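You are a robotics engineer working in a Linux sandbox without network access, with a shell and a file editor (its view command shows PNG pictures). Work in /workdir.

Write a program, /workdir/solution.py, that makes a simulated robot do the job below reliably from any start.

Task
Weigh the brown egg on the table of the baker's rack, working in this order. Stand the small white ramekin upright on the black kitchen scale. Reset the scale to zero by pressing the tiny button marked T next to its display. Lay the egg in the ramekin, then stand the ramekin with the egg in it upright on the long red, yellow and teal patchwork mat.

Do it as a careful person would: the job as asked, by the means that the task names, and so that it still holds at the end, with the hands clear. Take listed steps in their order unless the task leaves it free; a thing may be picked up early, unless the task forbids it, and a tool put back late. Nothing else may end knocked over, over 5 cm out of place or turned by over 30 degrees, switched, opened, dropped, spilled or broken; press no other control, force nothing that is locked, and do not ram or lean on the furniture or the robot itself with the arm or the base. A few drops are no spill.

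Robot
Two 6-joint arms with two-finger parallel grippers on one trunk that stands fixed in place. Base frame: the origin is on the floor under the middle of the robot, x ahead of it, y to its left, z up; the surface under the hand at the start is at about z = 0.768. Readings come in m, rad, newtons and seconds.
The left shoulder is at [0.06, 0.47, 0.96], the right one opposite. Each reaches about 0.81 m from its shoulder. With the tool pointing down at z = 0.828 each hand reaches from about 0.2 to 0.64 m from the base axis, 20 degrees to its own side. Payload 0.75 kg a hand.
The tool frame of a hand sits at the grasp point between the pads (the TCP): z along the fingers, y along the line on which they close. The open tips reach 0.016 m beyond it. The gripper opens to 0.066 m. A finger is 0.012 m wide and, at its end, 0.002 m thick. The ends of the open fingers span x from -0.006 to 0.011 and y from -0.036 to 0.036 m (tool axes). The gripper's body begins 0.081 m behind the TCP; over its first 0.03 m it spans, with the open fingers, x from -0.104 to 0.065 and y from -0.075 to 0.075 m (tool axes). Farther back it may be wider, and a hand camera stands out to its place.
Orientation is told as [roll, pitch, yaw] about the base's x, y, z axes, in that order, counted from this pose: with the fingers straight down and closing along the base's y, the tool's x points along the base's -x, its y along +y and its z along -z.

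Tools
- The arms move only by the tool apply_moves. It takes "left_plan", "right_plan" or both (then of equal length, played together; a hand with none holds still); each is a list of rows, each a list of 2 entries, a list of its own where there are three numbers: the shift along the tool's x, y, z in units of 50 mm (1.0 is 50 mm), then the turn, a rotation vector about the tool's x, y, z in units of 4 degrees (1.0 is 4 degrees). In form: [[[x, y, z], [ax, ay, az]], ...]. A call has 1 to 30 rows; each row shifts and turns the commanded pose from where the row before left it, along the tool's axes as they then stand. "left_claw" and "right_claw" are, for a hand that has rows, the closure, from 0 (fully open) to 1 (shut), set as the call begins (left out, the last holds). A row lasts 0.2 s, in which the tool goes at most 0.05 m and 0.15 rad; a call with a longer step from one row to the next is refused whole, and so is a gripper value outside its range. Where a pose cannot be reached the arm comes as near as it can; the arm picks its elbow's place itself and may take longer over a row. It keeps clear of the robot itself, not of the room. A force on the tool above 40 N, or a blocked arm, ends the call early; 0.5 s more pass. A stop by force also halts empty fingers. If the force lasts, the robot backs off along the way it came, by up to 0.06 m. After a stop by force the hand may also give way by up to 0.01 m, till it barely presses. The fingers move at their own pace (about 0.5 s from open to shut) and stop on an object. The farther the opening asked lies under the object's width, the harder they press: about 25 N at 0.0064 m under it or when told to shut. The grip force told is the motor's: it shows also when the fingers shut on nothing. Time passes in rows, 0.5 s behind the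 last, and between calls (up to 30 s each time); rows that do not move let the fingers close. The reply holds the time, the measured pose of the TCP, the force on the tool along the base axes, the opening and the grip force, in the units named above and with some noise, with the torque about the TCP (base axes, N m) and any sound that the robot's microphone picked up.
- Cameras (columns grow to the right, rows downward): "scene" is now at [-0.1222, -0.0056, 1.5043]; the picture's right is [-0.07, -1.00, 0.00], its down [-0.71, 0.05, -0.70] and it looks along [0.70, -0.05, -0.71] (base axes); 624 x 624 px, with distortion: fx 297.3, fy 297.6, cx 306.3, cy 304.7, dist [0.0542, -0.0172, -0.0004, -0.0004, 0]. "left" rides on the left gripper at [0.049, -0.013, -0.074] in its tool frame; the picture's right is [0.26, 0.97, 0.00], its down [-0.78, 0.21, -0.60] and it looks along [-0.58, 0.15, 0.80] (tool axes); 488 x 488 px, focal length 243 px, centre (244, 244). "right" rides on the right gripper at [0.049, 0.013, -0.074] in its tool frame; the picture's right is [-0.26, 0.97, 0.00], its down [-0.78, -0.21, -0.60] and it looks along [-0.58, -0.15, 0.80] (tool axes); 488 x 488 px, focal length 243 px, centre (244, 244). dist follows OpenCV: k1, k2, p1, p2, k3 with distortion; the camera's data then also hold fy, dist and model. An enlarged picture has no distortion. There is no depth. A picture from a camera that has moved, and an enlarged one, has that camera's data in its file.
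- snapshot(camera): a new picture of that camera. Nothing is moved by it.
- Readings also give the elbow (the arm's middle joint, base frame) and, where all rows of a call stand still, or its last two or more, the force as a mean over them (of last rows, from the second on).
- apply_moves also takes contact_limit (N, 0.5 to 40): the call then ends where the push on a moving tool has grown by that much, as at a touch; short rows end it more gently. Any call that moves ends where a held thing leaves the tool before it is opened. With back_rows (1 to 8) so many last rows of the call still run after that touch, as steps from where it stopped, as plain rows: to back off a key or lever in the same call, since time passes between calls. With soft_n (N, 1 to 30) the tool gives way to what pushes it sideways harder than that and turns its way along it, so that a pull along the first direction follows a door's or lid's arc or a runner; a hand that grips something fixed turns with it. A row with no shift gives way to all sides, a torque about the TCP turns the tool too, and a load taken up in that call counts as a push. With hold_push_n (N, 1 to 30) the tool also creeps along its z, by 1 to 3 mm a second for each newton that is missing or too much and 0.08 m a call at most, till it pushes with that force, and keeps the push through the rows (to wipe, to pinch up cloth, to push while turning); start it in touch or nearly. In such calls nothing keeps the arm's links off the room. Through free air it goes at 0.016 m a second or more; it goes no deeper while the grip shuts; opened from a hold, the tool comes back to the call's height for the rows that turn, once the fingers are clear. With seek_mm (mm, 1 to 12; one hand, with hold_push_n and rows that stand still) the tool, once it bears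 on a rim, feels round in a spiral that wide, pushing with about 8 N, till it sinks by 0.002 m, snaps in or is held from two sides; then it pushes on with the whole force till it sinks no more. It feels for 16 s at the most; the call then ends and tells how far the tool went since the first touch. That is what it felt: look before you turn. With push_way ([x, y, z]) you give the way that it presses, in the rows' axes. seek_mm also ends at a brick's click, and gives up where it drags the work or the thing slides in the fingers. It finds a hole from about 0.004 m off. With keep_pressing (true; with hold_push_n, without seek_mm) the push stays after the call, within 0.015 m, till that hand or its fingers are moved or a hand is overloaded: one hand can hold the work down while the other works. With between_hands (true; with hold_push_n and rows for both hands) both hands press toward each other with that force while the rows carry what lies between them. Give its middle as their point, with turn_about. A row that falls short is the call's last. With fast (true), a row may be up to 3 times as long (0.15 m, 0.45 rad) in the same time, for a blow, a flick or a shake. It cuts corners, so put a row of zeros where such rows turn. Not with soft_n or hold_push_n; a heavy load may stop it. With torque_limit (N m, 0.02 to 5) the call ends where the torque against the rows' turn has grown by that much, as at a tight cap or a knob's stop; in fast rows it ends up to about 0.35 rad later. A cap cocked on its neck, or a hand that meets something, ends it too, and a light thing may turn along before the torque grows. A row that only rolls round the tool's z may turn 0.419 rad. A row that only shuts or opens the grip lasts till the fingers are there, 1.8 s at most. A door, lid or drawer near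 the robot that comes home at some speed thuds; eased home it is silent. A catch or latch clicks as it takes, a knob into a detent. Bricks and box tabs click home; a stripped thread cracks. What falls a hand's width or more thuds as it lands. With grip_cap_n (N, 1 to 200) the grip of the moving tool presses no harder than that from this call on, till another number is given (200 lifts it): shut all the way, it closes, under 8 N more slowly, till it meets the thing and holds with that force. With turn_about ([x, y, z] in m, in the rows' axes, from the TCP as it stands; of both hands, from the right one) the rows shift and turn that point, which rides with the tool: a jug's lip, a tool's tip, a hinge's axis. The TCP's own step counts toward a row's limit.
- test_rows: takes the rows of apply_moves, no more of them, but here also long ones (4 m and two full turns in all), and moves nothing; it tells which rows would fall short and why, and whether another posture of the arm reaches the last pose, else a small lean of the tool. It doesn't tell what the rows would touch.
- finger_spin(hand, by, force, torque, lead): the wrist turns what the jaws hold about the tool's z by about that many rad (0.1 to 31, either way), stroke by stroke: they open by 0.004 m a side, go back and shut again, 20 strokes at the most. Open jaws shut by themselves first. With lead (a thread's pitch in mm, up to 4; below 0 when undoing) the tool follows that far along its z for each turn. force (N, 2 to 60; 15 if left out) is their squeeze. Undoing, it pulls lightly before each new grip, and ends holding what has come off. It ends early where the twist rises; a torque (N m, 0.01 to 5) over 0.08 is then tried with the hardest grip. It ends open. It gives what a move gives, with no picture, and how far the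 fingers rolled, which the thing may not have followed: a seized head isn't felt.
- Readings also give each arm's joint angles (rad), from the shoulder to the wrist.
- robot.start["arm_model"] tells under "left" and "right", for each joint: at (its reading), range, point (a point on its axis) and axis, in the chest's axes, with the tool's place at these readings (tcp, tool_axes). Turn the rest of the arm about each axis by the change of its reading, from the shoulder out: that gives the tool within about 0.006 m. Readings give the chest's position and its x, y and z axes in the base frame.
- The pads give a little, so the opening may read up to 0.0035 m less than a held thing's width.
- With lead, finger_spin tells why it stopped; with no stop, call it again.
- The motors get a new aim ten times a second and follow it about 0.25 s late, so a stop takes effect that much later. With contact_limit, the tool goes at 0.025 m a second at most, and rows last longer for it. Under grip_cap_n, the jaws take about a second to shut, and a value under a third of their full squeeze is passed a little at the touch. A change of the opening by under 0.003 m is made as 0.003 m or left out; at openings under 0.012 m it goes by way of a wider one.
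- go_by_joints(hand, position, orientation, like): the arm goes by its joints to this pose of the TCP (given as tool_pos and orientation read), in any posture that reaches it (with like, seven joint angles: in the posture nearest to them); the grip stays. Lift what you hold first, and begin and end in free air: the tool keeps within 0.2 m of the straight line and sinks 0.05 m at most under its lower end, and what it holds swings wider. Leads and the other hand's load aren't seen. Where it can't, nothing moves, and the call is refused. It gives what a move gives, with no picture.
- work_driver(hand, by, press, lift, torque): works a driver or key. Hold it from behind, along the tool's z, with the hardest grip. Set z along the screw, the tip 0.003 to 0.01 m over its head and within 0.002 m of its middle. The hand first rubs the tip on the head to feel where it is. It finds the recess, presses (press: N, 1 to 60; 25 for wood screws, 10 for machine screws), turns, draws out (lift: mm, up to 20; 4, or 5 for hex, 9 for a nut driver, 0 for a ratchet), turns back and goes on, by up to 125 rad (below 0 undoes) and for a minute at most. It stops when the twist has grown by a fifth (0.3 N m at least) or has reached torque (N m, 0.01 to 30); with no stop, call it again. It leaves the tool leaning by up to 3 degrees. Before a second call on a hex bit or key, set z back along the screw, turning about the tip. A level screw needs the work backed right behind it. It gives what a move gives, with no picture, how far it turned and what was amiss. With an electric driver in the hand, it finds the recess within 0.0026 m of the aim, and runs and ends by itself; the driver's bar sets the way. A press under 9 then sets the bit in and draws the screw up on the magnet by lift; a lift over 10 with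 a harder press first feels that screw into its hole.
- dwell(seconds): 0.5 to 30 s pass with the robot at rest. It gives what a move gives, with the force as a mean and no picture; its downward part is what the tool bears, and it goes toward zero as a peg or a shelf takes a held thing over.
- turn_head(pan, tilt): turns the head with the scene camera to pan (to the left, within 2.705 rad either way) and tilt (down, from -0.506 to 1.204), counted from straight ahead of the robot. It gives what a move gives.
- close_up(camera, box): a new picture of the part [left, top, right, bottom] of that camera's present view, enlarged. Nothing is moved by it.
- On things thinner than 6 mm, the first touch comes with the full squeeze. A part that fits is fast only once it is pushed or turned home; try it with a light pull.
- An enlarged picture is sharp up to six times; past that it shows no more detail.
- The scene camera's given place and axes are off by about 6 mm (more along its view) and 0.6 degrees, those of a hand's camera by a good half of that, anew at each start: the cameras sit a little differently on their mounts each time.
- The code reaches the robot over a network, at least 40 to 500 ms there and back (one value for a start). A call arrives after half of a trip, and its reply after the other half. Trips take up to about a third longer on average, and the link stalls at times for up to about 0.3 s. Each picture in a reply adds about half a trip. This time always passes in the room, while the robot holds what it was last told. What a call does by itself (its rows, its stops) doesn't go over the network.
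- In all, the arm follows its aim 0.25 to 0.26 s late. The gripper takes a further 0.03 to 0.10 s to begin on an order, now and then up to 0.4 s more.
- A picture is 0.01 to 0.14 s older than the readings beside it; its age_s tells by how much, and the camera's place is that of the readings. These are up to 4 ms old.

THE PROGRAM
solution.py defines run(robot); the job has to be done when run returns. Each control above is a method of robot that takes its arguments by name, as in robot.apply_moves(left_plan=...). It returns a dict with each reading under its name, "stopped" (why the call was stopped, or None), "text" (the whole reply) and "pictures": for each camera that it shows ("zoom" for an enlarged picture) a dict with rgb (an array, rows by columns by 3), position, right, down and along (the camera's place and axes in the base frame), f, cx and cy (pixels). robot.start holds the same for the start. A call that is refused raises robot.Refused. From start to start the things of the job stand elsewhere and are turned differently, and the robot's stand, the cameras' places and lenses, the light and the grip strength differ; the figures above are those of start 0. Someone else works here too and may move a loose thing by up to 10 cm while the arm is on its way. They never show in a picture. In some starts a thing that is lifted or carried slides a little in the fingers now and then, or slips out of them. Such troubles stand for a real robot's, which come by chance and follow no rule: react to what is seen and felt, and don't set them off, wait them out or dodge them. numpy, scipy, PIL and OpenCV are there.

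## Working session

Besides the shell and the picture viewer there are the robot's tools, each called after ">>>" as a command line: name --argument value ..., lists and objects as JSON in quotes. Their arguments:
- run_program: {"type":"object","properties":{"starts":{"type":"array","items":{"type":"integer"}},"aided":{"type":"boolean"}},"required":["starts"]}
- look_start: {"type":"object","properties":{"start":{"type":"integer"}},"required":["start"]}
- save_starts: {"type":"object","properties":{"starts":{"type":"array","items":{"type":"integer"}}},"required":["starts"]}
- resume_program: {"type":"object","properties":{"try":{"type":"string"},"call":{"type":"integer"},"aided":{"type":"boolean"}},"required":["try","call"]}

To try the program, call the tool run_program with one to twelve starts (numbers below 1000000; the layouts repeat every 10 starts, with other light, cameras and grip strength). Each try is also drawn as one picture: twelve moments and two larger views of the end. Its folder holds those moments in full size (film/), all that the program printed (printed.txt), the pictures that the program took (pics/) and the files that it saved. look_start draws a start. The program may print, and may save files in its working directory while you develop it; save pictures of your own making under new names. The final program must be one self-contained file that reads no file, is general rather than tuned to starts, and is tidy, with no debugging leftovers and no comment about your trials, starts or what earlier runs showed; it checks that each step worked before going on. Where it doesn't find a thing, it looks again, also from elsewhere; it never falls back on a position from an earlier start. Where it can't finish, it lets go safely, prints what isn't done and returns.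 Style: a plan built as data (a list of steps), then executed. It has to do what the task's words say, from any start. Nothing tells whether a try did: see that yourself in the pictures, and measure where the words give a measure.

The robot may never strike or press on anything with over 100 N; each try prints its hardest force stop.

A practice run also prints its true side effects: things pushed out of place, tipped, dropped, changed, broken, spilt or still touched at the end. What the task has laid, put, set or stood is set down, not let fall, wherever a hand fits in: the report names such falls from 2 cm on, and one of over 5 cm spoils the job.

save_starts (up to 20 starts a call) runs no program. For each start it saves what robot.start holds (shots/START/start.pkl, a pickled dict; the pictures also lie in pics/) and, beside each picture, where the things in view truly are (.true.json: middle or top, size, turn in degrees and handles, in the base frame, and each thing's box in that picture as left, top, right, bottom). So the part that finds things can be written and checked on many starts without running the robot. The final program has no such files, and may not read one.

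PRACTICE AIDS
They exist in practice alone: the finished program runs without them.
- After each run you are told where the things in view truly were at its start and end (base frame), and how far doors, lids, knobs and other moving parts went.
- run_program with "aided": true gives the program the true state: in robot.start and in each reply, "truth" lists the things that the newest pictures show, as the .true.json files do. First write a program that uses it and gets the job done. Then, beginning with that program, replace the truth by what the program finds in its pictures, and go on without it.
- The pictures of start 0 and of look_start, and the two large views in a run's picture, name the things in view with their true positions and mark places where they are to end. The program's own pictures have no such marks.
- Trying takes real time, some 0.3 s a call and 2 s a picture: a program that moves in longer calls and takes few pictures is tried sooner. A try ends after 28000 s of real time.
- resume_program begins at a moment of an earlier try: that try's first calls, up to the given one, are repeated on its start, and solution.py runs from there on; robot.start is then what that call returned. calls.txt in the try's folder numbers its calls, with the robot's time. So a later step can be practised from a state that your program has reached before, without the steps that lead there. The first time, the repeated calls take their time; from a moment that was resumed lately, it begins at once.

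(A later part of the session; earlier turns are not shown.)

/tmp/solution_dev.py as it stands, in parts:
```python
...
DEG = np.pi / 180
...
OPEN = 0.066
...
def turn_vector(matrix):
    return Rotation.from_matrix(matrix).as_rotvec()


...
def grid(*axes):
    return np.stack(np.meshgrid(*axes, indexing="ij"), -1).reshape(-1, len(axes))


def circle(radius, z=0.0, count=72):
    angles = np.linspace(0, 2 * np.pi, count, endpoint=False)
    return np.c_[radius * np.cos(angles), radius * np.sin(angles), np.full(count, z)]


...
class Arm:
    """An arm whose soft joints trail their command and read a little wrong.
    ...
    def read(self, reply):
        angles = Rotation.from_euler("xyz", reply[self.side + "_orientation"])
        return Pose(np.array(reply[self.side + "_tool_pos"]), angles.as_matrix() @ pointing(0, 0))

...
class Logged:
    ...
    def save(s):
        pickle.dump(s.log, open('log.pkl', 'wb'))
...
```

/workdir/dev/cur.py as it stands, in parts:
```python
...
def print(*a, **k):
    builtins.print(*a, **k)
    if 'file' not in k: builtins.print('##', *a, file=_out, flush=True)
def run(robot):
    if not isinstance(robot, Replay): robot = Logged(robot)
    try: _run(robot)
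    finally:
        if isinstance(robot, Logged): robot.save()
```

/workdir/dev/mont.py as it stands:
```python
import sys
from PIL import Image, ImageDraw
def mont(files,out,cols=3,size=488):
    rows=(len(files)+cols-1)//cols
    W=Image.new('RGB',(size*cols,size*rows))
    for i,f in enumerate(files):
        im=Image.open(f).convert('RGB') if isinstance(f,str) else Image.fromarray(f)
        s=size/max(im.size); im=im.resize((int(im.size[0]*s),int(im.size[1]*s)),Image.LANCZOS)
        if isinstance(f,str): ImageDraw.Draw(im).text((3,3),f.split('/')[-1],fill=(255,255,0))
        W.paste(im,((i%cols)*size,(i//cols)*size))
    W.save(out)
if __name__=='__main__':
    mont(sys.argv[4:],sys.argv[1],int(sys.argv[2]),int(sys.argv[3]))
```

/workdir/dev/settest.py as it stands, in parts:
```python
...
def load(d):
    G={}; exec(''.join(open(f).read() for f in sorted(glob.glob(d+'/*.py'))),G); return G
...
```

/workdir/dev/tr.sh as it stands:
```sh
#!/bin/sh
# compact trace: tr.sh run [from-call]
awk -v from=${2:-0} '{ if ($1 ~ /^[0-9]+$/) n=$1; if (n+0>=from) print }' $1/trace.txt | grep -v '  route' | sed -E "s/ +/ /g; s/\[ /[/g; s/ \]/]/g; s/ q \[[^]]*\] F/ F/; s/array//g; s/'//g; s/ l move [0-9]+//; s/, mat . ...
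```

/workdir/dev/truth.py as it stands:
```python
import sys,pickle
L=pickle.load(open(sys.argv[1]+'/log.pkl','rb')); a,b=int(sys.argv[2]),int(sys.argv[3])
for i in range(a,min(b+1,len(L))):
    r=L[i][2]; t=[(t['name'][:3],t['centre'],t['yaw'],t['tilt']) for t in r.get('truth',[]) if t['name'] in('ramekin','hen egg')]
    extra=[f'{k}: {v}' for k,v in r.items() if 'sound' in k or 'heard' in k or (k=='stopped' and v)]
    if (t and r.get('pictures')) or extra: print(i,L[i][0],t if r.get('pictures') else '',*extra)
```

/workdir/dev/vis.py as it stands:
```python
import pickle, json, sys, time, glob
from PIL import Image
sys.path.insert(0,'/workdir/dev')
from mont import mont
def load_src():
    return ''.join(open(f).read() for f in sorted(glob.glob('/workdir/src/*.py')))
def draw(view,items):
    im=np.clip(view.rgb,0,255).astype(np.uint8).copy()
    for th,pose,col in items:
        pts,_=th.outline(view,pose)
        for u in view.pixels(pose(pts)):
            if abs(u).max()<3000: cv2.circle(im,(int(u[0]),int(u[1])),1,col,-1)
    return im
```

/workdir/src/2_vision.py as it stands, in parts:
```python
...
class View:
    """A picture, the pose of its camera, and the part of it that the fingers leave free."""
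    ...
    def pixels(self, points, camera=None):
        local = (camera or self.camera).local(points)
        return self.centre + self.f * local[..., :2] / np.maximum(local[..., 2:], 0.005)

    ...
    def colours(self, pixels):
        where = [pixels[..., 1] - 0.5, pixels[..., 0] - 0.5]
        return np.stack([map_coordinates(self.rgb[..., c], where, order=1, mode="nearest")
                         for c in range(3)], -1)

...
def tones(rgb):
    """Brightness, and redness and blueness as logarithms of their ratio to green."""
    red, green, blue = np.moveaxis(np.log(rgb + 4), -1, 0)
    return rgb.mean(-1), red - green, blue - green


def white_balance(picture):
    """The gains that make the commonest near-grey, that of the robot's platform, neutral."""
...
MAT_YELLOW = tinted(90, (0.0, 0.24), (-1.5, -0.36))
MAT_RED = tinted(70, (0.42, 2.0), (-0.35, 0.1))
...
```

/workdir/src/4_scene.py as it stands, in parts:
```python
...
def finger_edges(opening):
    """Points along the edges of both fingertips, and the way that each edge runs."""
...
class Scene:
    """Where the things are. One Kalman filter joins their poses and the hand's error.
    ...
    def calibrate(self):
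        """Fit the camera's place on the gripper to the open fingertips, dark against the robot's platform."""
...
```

```bash
cd /workdir && dev/tr.sh runs/025_start64 0 220 | head -14; grep -m3 survey runs/025_start64/trace.txt | cut -c1-260; echo; dev/tr.sh runs/025_start73 38 200 | sed -E 's/ e \[.*\] \(\(/ ((/' | head -90; python3 dev/truth.py runs/025_start73 38 160 | awk '{k=$0; sub(/^[0-9]+ [a-z_]+ /,"",k); if (k!=p) print; p=k}' | cut -c1-170
```

```text
1 r move 10 [250. -420. 1020.] miss [0.6 -0.1 3.9] F [-1.9, -2.7, 3.3] w 0.066
3 [40. 140. 950.] miss [-0.6 1. -2.8] F [-0.5, 4.0, -5.0] w 0.066
4 calibrate False 0.64 [5.1 3.1 0.6]
5 [70. 60. 950.] miss [1.3 -1.2 -0.3] F [0.7, -10.2, 1.9] w 0.066
6 calibrate False 0.64 [5.1 3.1 0.6]
7 [50. 100. 950.] miss [0.6 -0.2 0.3] F [1.7, -7.4, 0.0] w 0.066
8 calibrate True 1.0 [7.7 0.3 -6.3]
9 [250. 330. 990.] miss [0. -1.1 0.7] F [0.8, 1.0, 1.7] w 0.066
 filled False 0.01
14 survey 1.6s [scale [433.7 201.4 788.] y-1 t0, ramekin [469.3 52. 770.] y-0 t0, egg [597.2 37. 791.2] y-166 t0
 filled False 0.008
19 survey 0.2s [scale [433.7 201.4 788.] y-1 t0, ramekin [469.3 52. 770.] y-0 t0, egg [597.2 37. 791.2] y-166 t0
 filled False 0.007
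24 survey 0.2s [scale [433.7 201.4 788.] y-1 t0, ramekin [469.3 52. 770.] y-0 t0, egg [597.2 37. 791.2] y-166 t0
14 survey 1.6s ['scale [433.7 201.4 788. ] y-1 t0', 'ramekin [469.3  52.  770. ] y-0 t0', 'egg [597.2  37.  791.2] y-166 t0', 'mat none', 'bread box [570.5 -22.8 770. ] y3 t0']
19 survey 0.2s ['scale [433.7 201.4 788. ] y-1 t0', 'ramekin [469.3  52.  770. ] y-0 t0', 'egg [597.2  37.  791.2] y-166 t0', 'mat none', 'bread box [583.1 -15.8 770. ] y0 t0']
24 survey 0.2s ['scale [433.7 201.4 788. ] y-1 t0', 'ramekin [469.3  52.  770. ] y-0 t0', 'egg [597.2  37.  791.2] y-166 t0', 'mat none', 'bread box [579.9 -21.4 770. ] y-0 t0']

38 look 0.2s [scale [395. 212.1 787.9] y1 t0, egg [576.4 60.5 791.7] y-65 t9] e [-0.1 -0. 0.1 1.1 1.6 2.1] [12.9 0.2 2.4] 
39 grip 200 0.0 23.8
40 [397.3 155.8 812.9] miss [-0.8 0.2 -0.2] F [-1.0, 1.9, -3.2] w 0.0
41 [397.3 155.8 795.9] miss [-0.8 -0.2 11.8] F [-5.2, 5.8, 16.9] w 0.0
42 [397.3 155.8 831.9] miss [0.4 -0.5 1.5] F [1.4, -0.9, -2.1] w 0.0
43 [250. 330. 990.] miss [-0.3 -1.2 0.1] F [-2.5, 1.6, -0.7] w 0.0
 filled False 0.008
46 survey 2.7s [scale [394. 214.3 788.] y-0 t0, ramekin [503.1 212.8 788.] y18 t0, egg [579.3 55.4 791.2] y-54 t0
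47 zero? True
## Next: lay the egg in the ramekin
 choose 1.0s az -62 tilt 45 q [-0.58, 1.09, 1.05, -0.94, 0.41, 1.2]
48 [560.4 90.3 858.8] miss [0.4 -0.4 0.2] F [2.0, -1.7, -1.2] w 0.066
49 look 0.1s [egg [577.1 56.2 791.9] y-59 t7] e [-0. 0.3 0.4 1.7 1.5 1.9] [13.6 -1.1 2.6] 
 choose 0.7s az -66 tilt 45 q [-0.56, 1.09, 1.03, -0.98, 0.48, 1.3]
50 [575.3 60.3 824.1] miss [0.3 0.3 2.9] F [-0.4, 0.3, -0.2] w 0.066
51 look 0.1s [egg [577.4 54.7 791.7] y-60 t10] e [0.1 0.2 0.2 1.6 1.9 2.] [13. -0. 2.4] 
52 [575.6 58.7 799.] miss [0.8 0.2 1.] F [-5.7, 3.0, -1.1] w 0.066
53 look 0.1s [egg [577.4 54.4 791.6] y-60 t11] e [0.1 0.1 0.2 1.8 2.1 2.1] [12.9 -0. 2.4] 
54 grip 10 0.0413 9.8
55 [577.1 58.7 815.5] miss [-0.3 0.7 -3.] F [-3.4, 1.6, -2.1] w 0.0413
56 look 0.0s [egg [582.3 52.2 801.3] y-57 t1] (([3.1, 3.2, 14.6]), np.float64(-0.2))
 choose 0.1s az -15 tilt 5 q [-0.56, 0.81, 1.24, -0.0, 0.97, -0.34]
57 [504. 209.2 871.5] miss [-1.9 -0.4 -3.5] F [3.9, -2.1, -2.5] w 0.0413
58 look 0.1s [egg [501.6 208.6 854.9] y0 t42, ramekin [504.6 214.1 788.] y18 t0] (([3.1, 3.5, 14.9]), np.float64(-0.1))
59 [505.3 210.2 861.5] miss [-1.9 -0.1 -1.7] F [1.0, 0.7, -1.6] w 0.0413
60 [505.3 210.2 861.5] miss [-0.1 -0.4 0.5] F [-6.7, 3.7, -2.5] w 0.0413
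61 look 0.1s [egg [504.4 213.3 847.7] y1 t43, ramekin [505. 213.7 788.] y18 t0] (([3.2, 3.4, 14.6]), np.float64(-0.2))
62 [506. 209.9 839.5] miss [-0.2 -0.5 0.4] F [1.2, -1.9, -1.6] w 0.0413
63 look 0.1s [egg [504. 212.7 825.3] y6 t48, ramekin [506.8 212.8 787.9] y18 t0] (([4.1, 3.6, 14.9]), np.float64(0.6))
64 [505.6 208.6 840.5] miss [-0.1 0.3 -0.1] F [-0.8, 0.2, -1.3] w 0.0456
65 [505.6 208.6 870.5] miss [0.3 -0.2 -2.2] F [3.6, -3.5, -0.8] w 0.0456
66 [250. 330. 990.] miss [0.1 -0.8 -0.1] F [-3.7, 1.2, -3.0] w 0.0458
70 survey 5.8s [scale [393.9 214.3 788.] y-0 t0, ramekin none, egg none
76 survey 5.3s [scale [393.9 214.3 788.] y-0 t0, ramekin none, egg none
82 survey 4.0s [scale [394.2 210.7 788.] y0 t0, ramekin none, egg [395.2 -193.7 796.2] y106 t0
88 survey 2.1s [scale [394.5 212.6 788.] y0 t0, ramekin none, egg [395.2 -193.7 796.2] y106 t0
89 [330. 250. 930.] miss [-0.3 0.6 -3.3] F [2.8, -0.3, -1.4] w 0.0468
91 [330. 100. 930.] miss [0.2 -0.3 -0.1] F [-1.7, 3.2, -4.2] w 0.0468
## Trouble: there is no free way
93 [250. 330. 990.] miss [-0.2 -0.7 -0.5] F [2.5, -2.5, 2.8] w 0.0468
 filled True 0.184
97 survey 1.7s [scale [394.5 212.6 788.] y0 t0, ramekin [352.3 422. 770.] y0 t0, egg [352.3 422. 802.] y-12 t48
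## Next: stand the ramekin on the scale
 choose 0.6s az 31 tilt 0 q [-0.24, 0.41, 2.05, -0.02, 0.66, -0.82]
98 [370.4 395.5 885.] miss [-0.3 0.8 -3.3] F [-1.8, 1.9, -6.2] w 0.0468
99 look 0.2s [] e [-0. 0.2 0.4 1.3 0.5 2.2] [10.7 -0.4 5.7] 
## Trouble: the ramekin isnt where it was
100 [250. 330. 990.] miss [-0. 0.9 -0.6] F [-3.5, 2.5, -1.0] w 0.0468
 filled True 0.194
104 survey 1.5s [scale [394.5 212.6 788.] y0 t0, ramekin [344.4 416.6 775.7] y0 t9, egg [345.3 421.6 807.3] y-22 t47
## Next: stand the ramekin on the scale
 choose 0.4s az -61 tilt 13 q [0.05, 0.4, 2.08, -0.4, 0.67, 1.36]
105 [373.3 449. 885.8] miss [-0.2 0.1 -3.3] F [0.9, -0.4, -6.3] w 0.066
106 look 0.2s [scale [396.6 211. 788.] y0 t0, ramekin [341.3 418.3 774.8] y0 t1] e [-0.2 0.1 0. 2.1 1.2 3.1] [15.8 0.1 9.9] 
 choose 0.5s az -60 tilt 5 q [-0.07, 0.37, 2.13, -0.18, 0.59, 1.04]
107 [370.3 433.4 846.3] miss [0.8 0.4 -0.7] F [5.4, -0.2, -3.1] w 0.0211
108 look 0.1s [ramekin [341.2 418.5 774.6] y0 t1] e [-0.2 0.1 0.1 2. 1.3 3.2] [15.6 0.8 10.2] 
109 [370.2 433.6 831.2] miss [0.4 -0.1 -1.] F [3.7, 1.5, -3.6] w 0.0211
## Trouble: the left arm stopped: stopped in row 6 (left hand): the force on the tool passed its limit at 48 N (the readings are from after the stop); the commanded pose is now the measured one
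111 [377.4 434.1 860.5] miss [-2.1 0.3 -1.8] F [-1.6, -0.3, 1.5] w 0.0211
112 [317.8 440.9 860.5] miss [-1.6 0.1 -0.8] F [0.0, 0.3, 1.3] w 0.0211
113 [250. 330. 990.] miss [-1.5 1.7 -0.9] F [-7.0, 2.8, -1.8] w 0.0211
 filled True 0.086
117 survey 0.7s [scale [394.5 212.6 788.] y0 t0, ramekin [341.2 418.5 774.6] y0 t1, egg [341.2 418.2 806.6] y-11 t49
## Next: stand the ramekin on the scale
 choose 0.5s az 70 tilt 6 q [-0.27, 0.4, 2.09, 0.13, 0.63, -1.67]
118 [369.9 403.4 889.5] miss [0.4 -0.8 -3.3] F [3.3, -0.8, -3.1] w 0.066
119 look 0.1s [ramekin [341.1 419.1 774.6] y0 t0] e [-0.2 0.2 0.1 1.1 0.4 3.1] [15.4 -3.1 9.6] 
 choose 0.4s az 60 tilt 5 q [-0.27, 0.38, 2.11, 0.14, 0.62, -1.5]
120 [369.2 403.5 846.7] miss [-0.2 0.1 -1.3] F [-0.3, -0.4, -5.0] w 0.0206
121 look 0.0s [ramekin [341.4 419.2 774.6] y0 t0] e [-0.2 0.2 0.2 1.6 0.3 3.3] [14.3 -4.7 10.] 
122 [369.4 403.7 831.7] miss [0.6 -0.6 -0.9] F [2.6, -0.6, -3.5] w 0.0209
123 [369.4 403.7 814.7] miss [0.9 0.7 0.] F [2.1, 0.7, -5.8] w 0.0206
124 grip 200 0.0096 33.1
125 [369.3 404.2 828.8] miss [0.4 -0.3 2.1] F [-4.6, 1.4, -2.7] w 0.0096
126 look 0.0s [ramekin [341.8 424.1 791.5] y0 t1] (([1.1, 33.1, 39.9]), np.float64(24.1))
127 [480.5 185.8 842.2] miss [-0.7 -0.4 -1.2] F [11.1, -8.3, -2.0] w 0.0096
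128 look 0.1s [ramekin [498. 212.1 801.5] y-90 t0] (([1.3, 33.2, 39.6]), np.float64(24.0))
129 [480.6 185.8 836.1] miss [-1.1 0.5 0.8] F [-1.6, 1.8, -3.1] w 0.0096
130 [480.6 185.8 824.1] miss [0.8 -0.8 8.2] F [-10.9, 6.7, 3.1] w 0.0096
131 [480.4 183.2 832.4] miss [0.3 0.5 -0.] F [-0.1, 0.6, -2.2] w 0.0166
132 [480.4 183.2 862.4] miss [1.2 -0.1 1.3] F [4.4, -3.5, -1.4] w 0.0166
133 [250. 330. 990.] miss [0.5 0.7 0.1] F [-3.4, 1.2, -0.8] w 0.0166
 filled True 0.103
136 survey 1.4s [scale [394.5 212.6 788.] y0 t0, ramekin [494.7 218.5 788.] y-90 t0, egg [494.7 218.5 820.] y-102 t48
137 zero? False
## Next: stand the ramekin with the egg on the mat
 choose 2.0s az -50 tilt 20 q [-0.54, 0.65, 1.64, -0.25, 0.52, 0.44]
138 [458.2 212.3 899.7] miss [-0.7 0.7 -2.8] F [-2.9, 0.5, -3.8] w 0.066
139 look 0.1s [scale [396.5 211.4 788.] y0 t0, ramekin [494.9 216.2 788.1] y-90 t0] e [-0.2 0.8 0.5 1.5 1.1 3.] [13.9 -2. 9.6] 
38 snapshot [('ram', [0.492, 0.208, 0.805], 34.0, 0), ('hen', [0.568, 0.052, 0.791], -59.0, 0)]
41 apply_moves  heard: click
44 close_up [('ram', [0.492, 0.208, 0.805], 34.0, 0), ('hen', [0.568, 0.052, 0.791], -59.0, 0)]
56 snapshot [('ram', [0.492, 0.208, 0.805], 34.0, 0), ('hen', [0.573, 0.05, 0.801], -58.0, 16)]
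58 snapshot [('ram', [0.492, 0.208, 0.805], 34.0, 0), ('hen', [0.492, 0.203, 0.854], -4.0, 53)]
61 snapshot [('ram', [0.492, 0.208, 0.805], 34.0, 0), ('hen', [0.494, 0.208, 0.847], -3.0, 54)]
63 snapshot [('ram', [0.495, 0.208, 0.805], 35.0, 0), ('hen', [0.495, 0.208, 0.825], -3.0, 53)]
67 close_up [('ram', [0.237, 0.331, 0.955], 20.0, 5), ('hen', [0.238, 0.329, 0.97], -14.0, 58)]
72 snapshot [('ram', [0.237, 0.331, 0.955], 20.0, 5), ('hen', [0.239, 0.329, 0.97], -14.0, 57)]
76 close_up [('ram', [0.238, 0.331, 0.955], 20.0, 5), ('hen', [0.239, 0.329, 0.97], -13.0, 57)]
78 snapshot [('ram', [0.238, 0.331, 0.955], 21.0, 5), ('hen', [0.239, 0.33, 0.97], -12.0, 57)]
81 close_up [('ram', [0.238, 0.331, 0.955], 20.0, 5), ('hen', [0.239, 0.33, 0.97], -12.0, 57)]
82 close_up [('ram', [0.238, 0.331, 0.955], 20.0, 5), ('hen', [0.239, 0.33, 0.969], -12.0, 57)]
84 snapshot [('ram', [0.238, 0.331, 0.955], 20.0, 5), ('hen', [0.239, 0.329, 0.969], -12.0, 57)]
90 snapshot [('ram', [0.316, 0.249, 0.892], 51.0, 6), ('hen', [0.318, 0.247, 0.906], 23.0, 58)]
92 snapshot [('ram', [0.315, 0.099, 0.895], 51.0, 5), ('hen', [0.318, 0.097, 0.909], 23.0, 58)]
95 close_up [('ram', [0.237, 0.331, 0.954], 21.0, 5), ('hen', [0.238, 0.329, 0.969], -8.0, 57)]
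99 snapshot [('ram', [0.358, 0.391, 0.847], 81.0, 5), ('hen', [0.361, 0.391, 0.861], 53.0, 57)]
102 close_up [('ram', [0.237, 0.332, 0.955], 21.0, 5), ('hen', [0.238, 0.329, 0.969], -8.0, 57)]
105 apply_moves  heard: crash
106 snapshot [('ram', [0.327, 0.415, 0.787], -17.0, 0), ('hen', [-6.339, 343.434, -59.993], -103.0, 70)]
110 apply_moves  stopped: stopped in row 6 (left hand): the force on the tool passed its limit at 48 N (the readings are from after the stop); the commanded pose is now t
115 close_up [('ram', [0.33, 0.415, 0.787], -16.0, 0), ('hen', [-6.339, 343.434, -59.993], -103.0, 70)]
126 snapshot [('ram', [0.331, 0.421, 0.804], -33.0, 1), ('hen', [-6.339, 343.434, -59.993], -103.0, 70)]
128 snapshot [('ram', [0.481, 0.216, 0.814], -123.0, 1), ('hen', [-6.339, 343.434, -59.993], -103.0, 70)]
134 close_up [('ram', [0.483, 0.215, 0.805], -123.0, 0), ('hen', [-6.339, 343.434, -59.993], -103.0, 70)]
146 snapshot [('ram', [0.485, 0.214, 0.819], -128.0, 0), ('hen', [-6.339, 343.434, -59.993], -103.0, 70)]
148 snapshot [('ram', [0.431, -0.057, 0.81], -147.0, 2), ('hen', [-6.339, 343.434, -59.993], -103.0, 70)]
155 close_up [('ram', [0.431, -0.058, 0.793], -146.0, 0), ('hen', [-6.339, 343.434, -59.993], -103.0, 70)]
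```

```bash
cd /workdir && grep -H calibrate runs/025_*/trace.txt; cat > dev/calshow.py <<'EOF'
import sys
exec(open('/workdir/dev/vis.py').read()); exec(load_src())
np.set_printoptions(precision=1,suppress=True)
ims=[]
for RUN in sys.argv[1:]:
    L=pickle.load(open(RUN+'/log.pkl','rb'))
    for i,(n,k,r) in enumerate(L[:10]):
        if n!='close_up' or k['camera']!='left': continue
        class R:
            start=L[0][2]
            def close_up(**k): return r
        s=Scene(R,Arm(R,'left')); ok=s.calibrate()
        print(RUN,i,ok,round(s.mount_agreement,2),(s.mount.p-s.told_mount.p)*1000,turn_vector(s.mount.R@s.told_mount.R.T)/DEG)
        v=View(r['pictures']['zoom'],s.hand_gains,s.mount)
        im=np.clip(v.rgb*1.3,0,255).astype(np.uint8).copy()
        for u in v.pixels(finger_edges(OPEN)[0]): cv2.circle(im,(int(u[0]),int(u[1])),1,(255,0,0) if ok else (255,0,255),-1)
        for u in v.pixels(finger_edges(OPEN)[0],s.told_mount): cv2.circle(im,(int(u[0]),int(u[1])),1,(0,0,255),-1)
        f=f'/tmp/c_{RUN[5:]}_{i}.png'; Image.fromarray(im).save(f); ims.append(f)
import subprocess; subprocess.run(['python3','/workdir/dev/mont.py','/tmp/m.png','3','560']+ims[:6])
EOF
python3 dev/calshow.py runs/025_start73 runs/025_start64
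```

```text
runs/025_start63/trace.txt:4 calibrate True 0.97 [-0.5 -3.3 -0.5]
runs/025_start64/trace.txt:4 calibrate False 0.64 [5.1 3.1 0.6]
runs/025_start64/trace.txt:6 calibrate False 0.64 [5.1 3.1 0.6]
runs/025_start64/trace.txt:8 calibrate True 1.0 [ 7.7  0.3 -6.3]
runs/025_start68/trace.txt:4 calibrate True 0.97 [-0.  -0.2  2.6]
runs/025_start69/trace.txt:4 calibrate True 1.0 [-3.6  1.1 -0.2]
runs/025_start70/trace.txt:4 calibrate True 0.97 [ 1.7 -4.8  2.8]
runs/025_start71/trace.txt:4 calibrate True 1.0 [ 3.6 -3.8 -8.8]
runs/025_start72/trace.txt:4 calibrate True 1.0 [-0.5  1.5 -3.3]
runs/025_start73/trace.txt:4 calibrate True 0.81 [-2.2 -1.   2.2]
runs/025_start73 4 True 0.81 [-2.2 -1.   2.2] [-0.2 -0.   0.5]
runs/025_start64 4 False 0.64 [5.1 3.1 0.6] [-0.3  0.1  0.3]
runs/025_start64 6 False 0.64 [5.1 3.1 0.6] [-0.3  0.1  0.4]
runs/025_start64 8 True 1.0 [ 7.7  0.3 -6.3] [ 0.1  0.1 -0.2]
```

View /tmp/m.png

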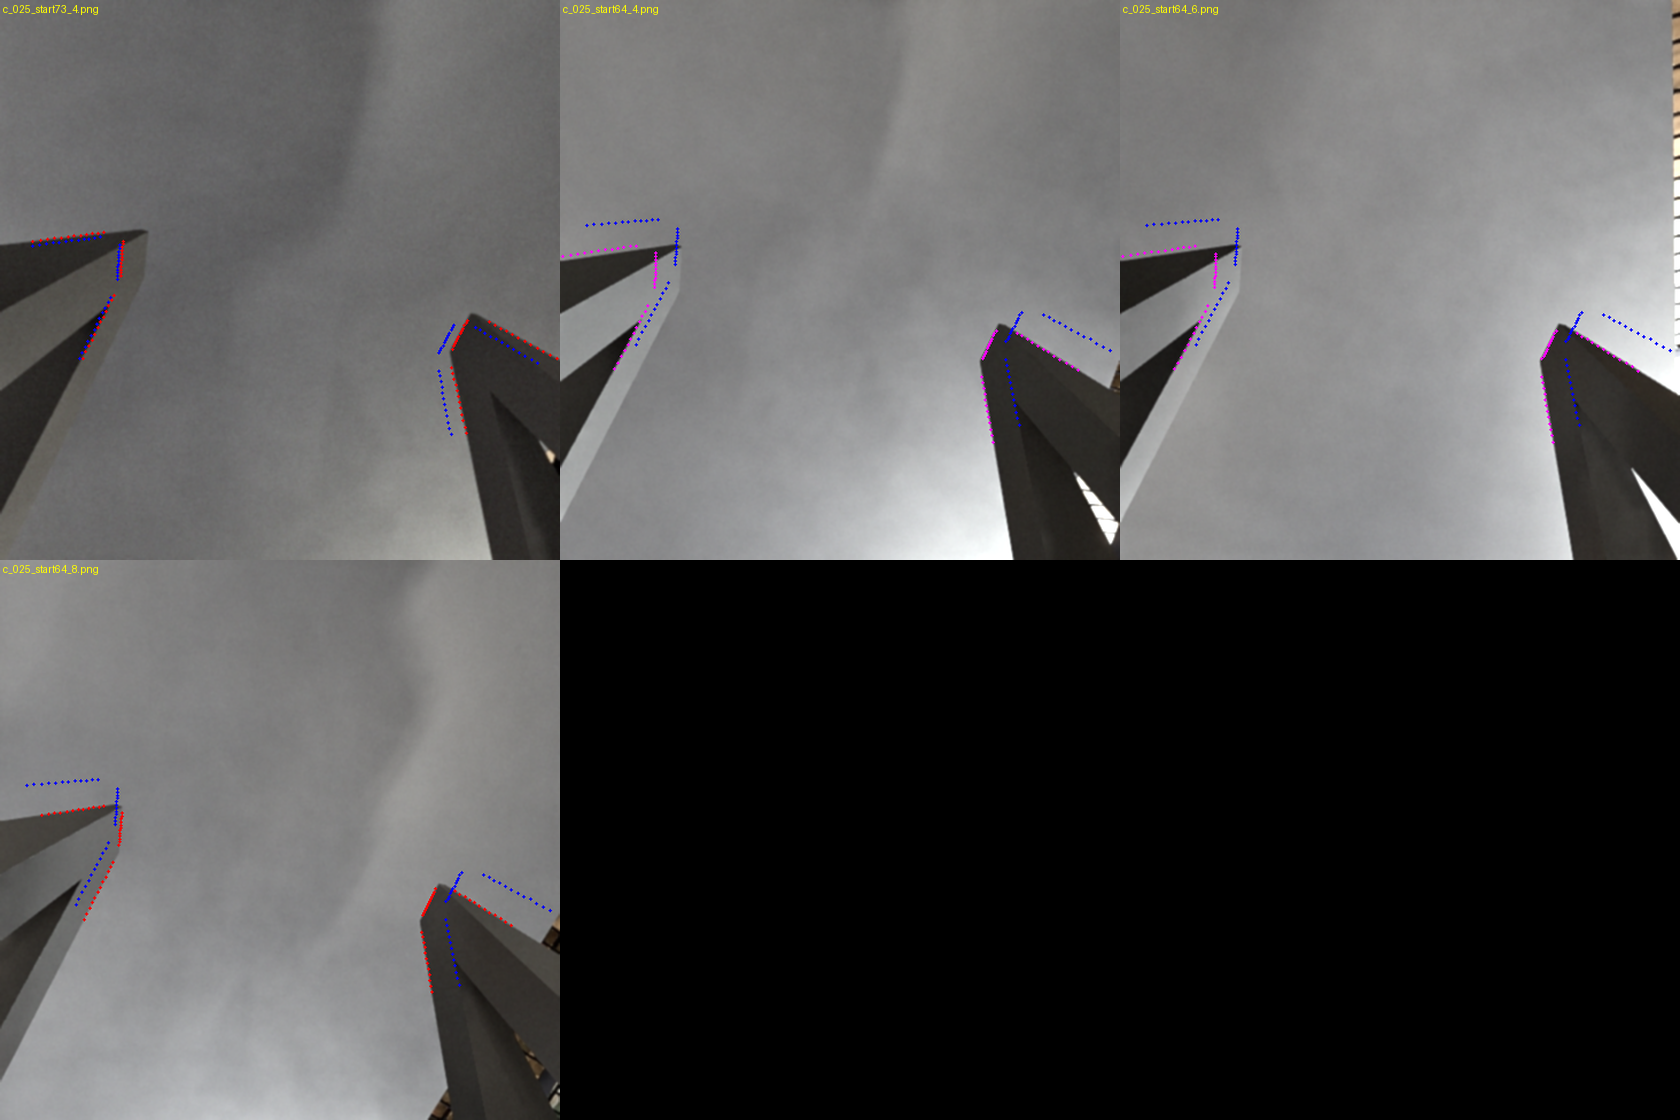

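```bash
cd /workdir && cat > t.py <<'EOF'
exec(open('/workdir/dev/vis.py').read()); exec(load_src())
np.set_printoptions(precision=3,suppress=True)
L=pickle.load(open('runs/025_start64/log.pkl','rb')); g=white_balance(L[0][2]['pictures']['scene']); print(g)
p=L[12][2]['pictures']['zoom']; v=View(p,g)
m=MAT_YELLOW(v.rgb); r=MAT_RED(v.rgb)
im=p['rgb']; o=im//3; o[m]=(255,255,0); o[r]=(255,0,0)
Image.fromarray(np.hstack([im,o])).save('/tmp/m.png')
for name,c in (('y',[.481,-.207,.775]),('r',[.481,-.32,.775])):
    pts=np.c_[grid(*[np.linspace(-.03,.03,12)]*2),np.zeros(144)]+c
    print(name,np.percentile(np.array(tones(v.colours(v.pixels(pts)))),[10,50,90],axis=1).T)
EOF
python3 t.py
```

```text
[0.944 1.    0.978]
y [[180.945 197.547 211.296]
 [  0.018   0.065   0.129]
 [ -0.608  -0.474  -0.333]]
r [[160.734 187.194 211.832]
 [  0.098   0.243   0.5  ]
 [ -0.166  -0.112  -0.07 ]]
```

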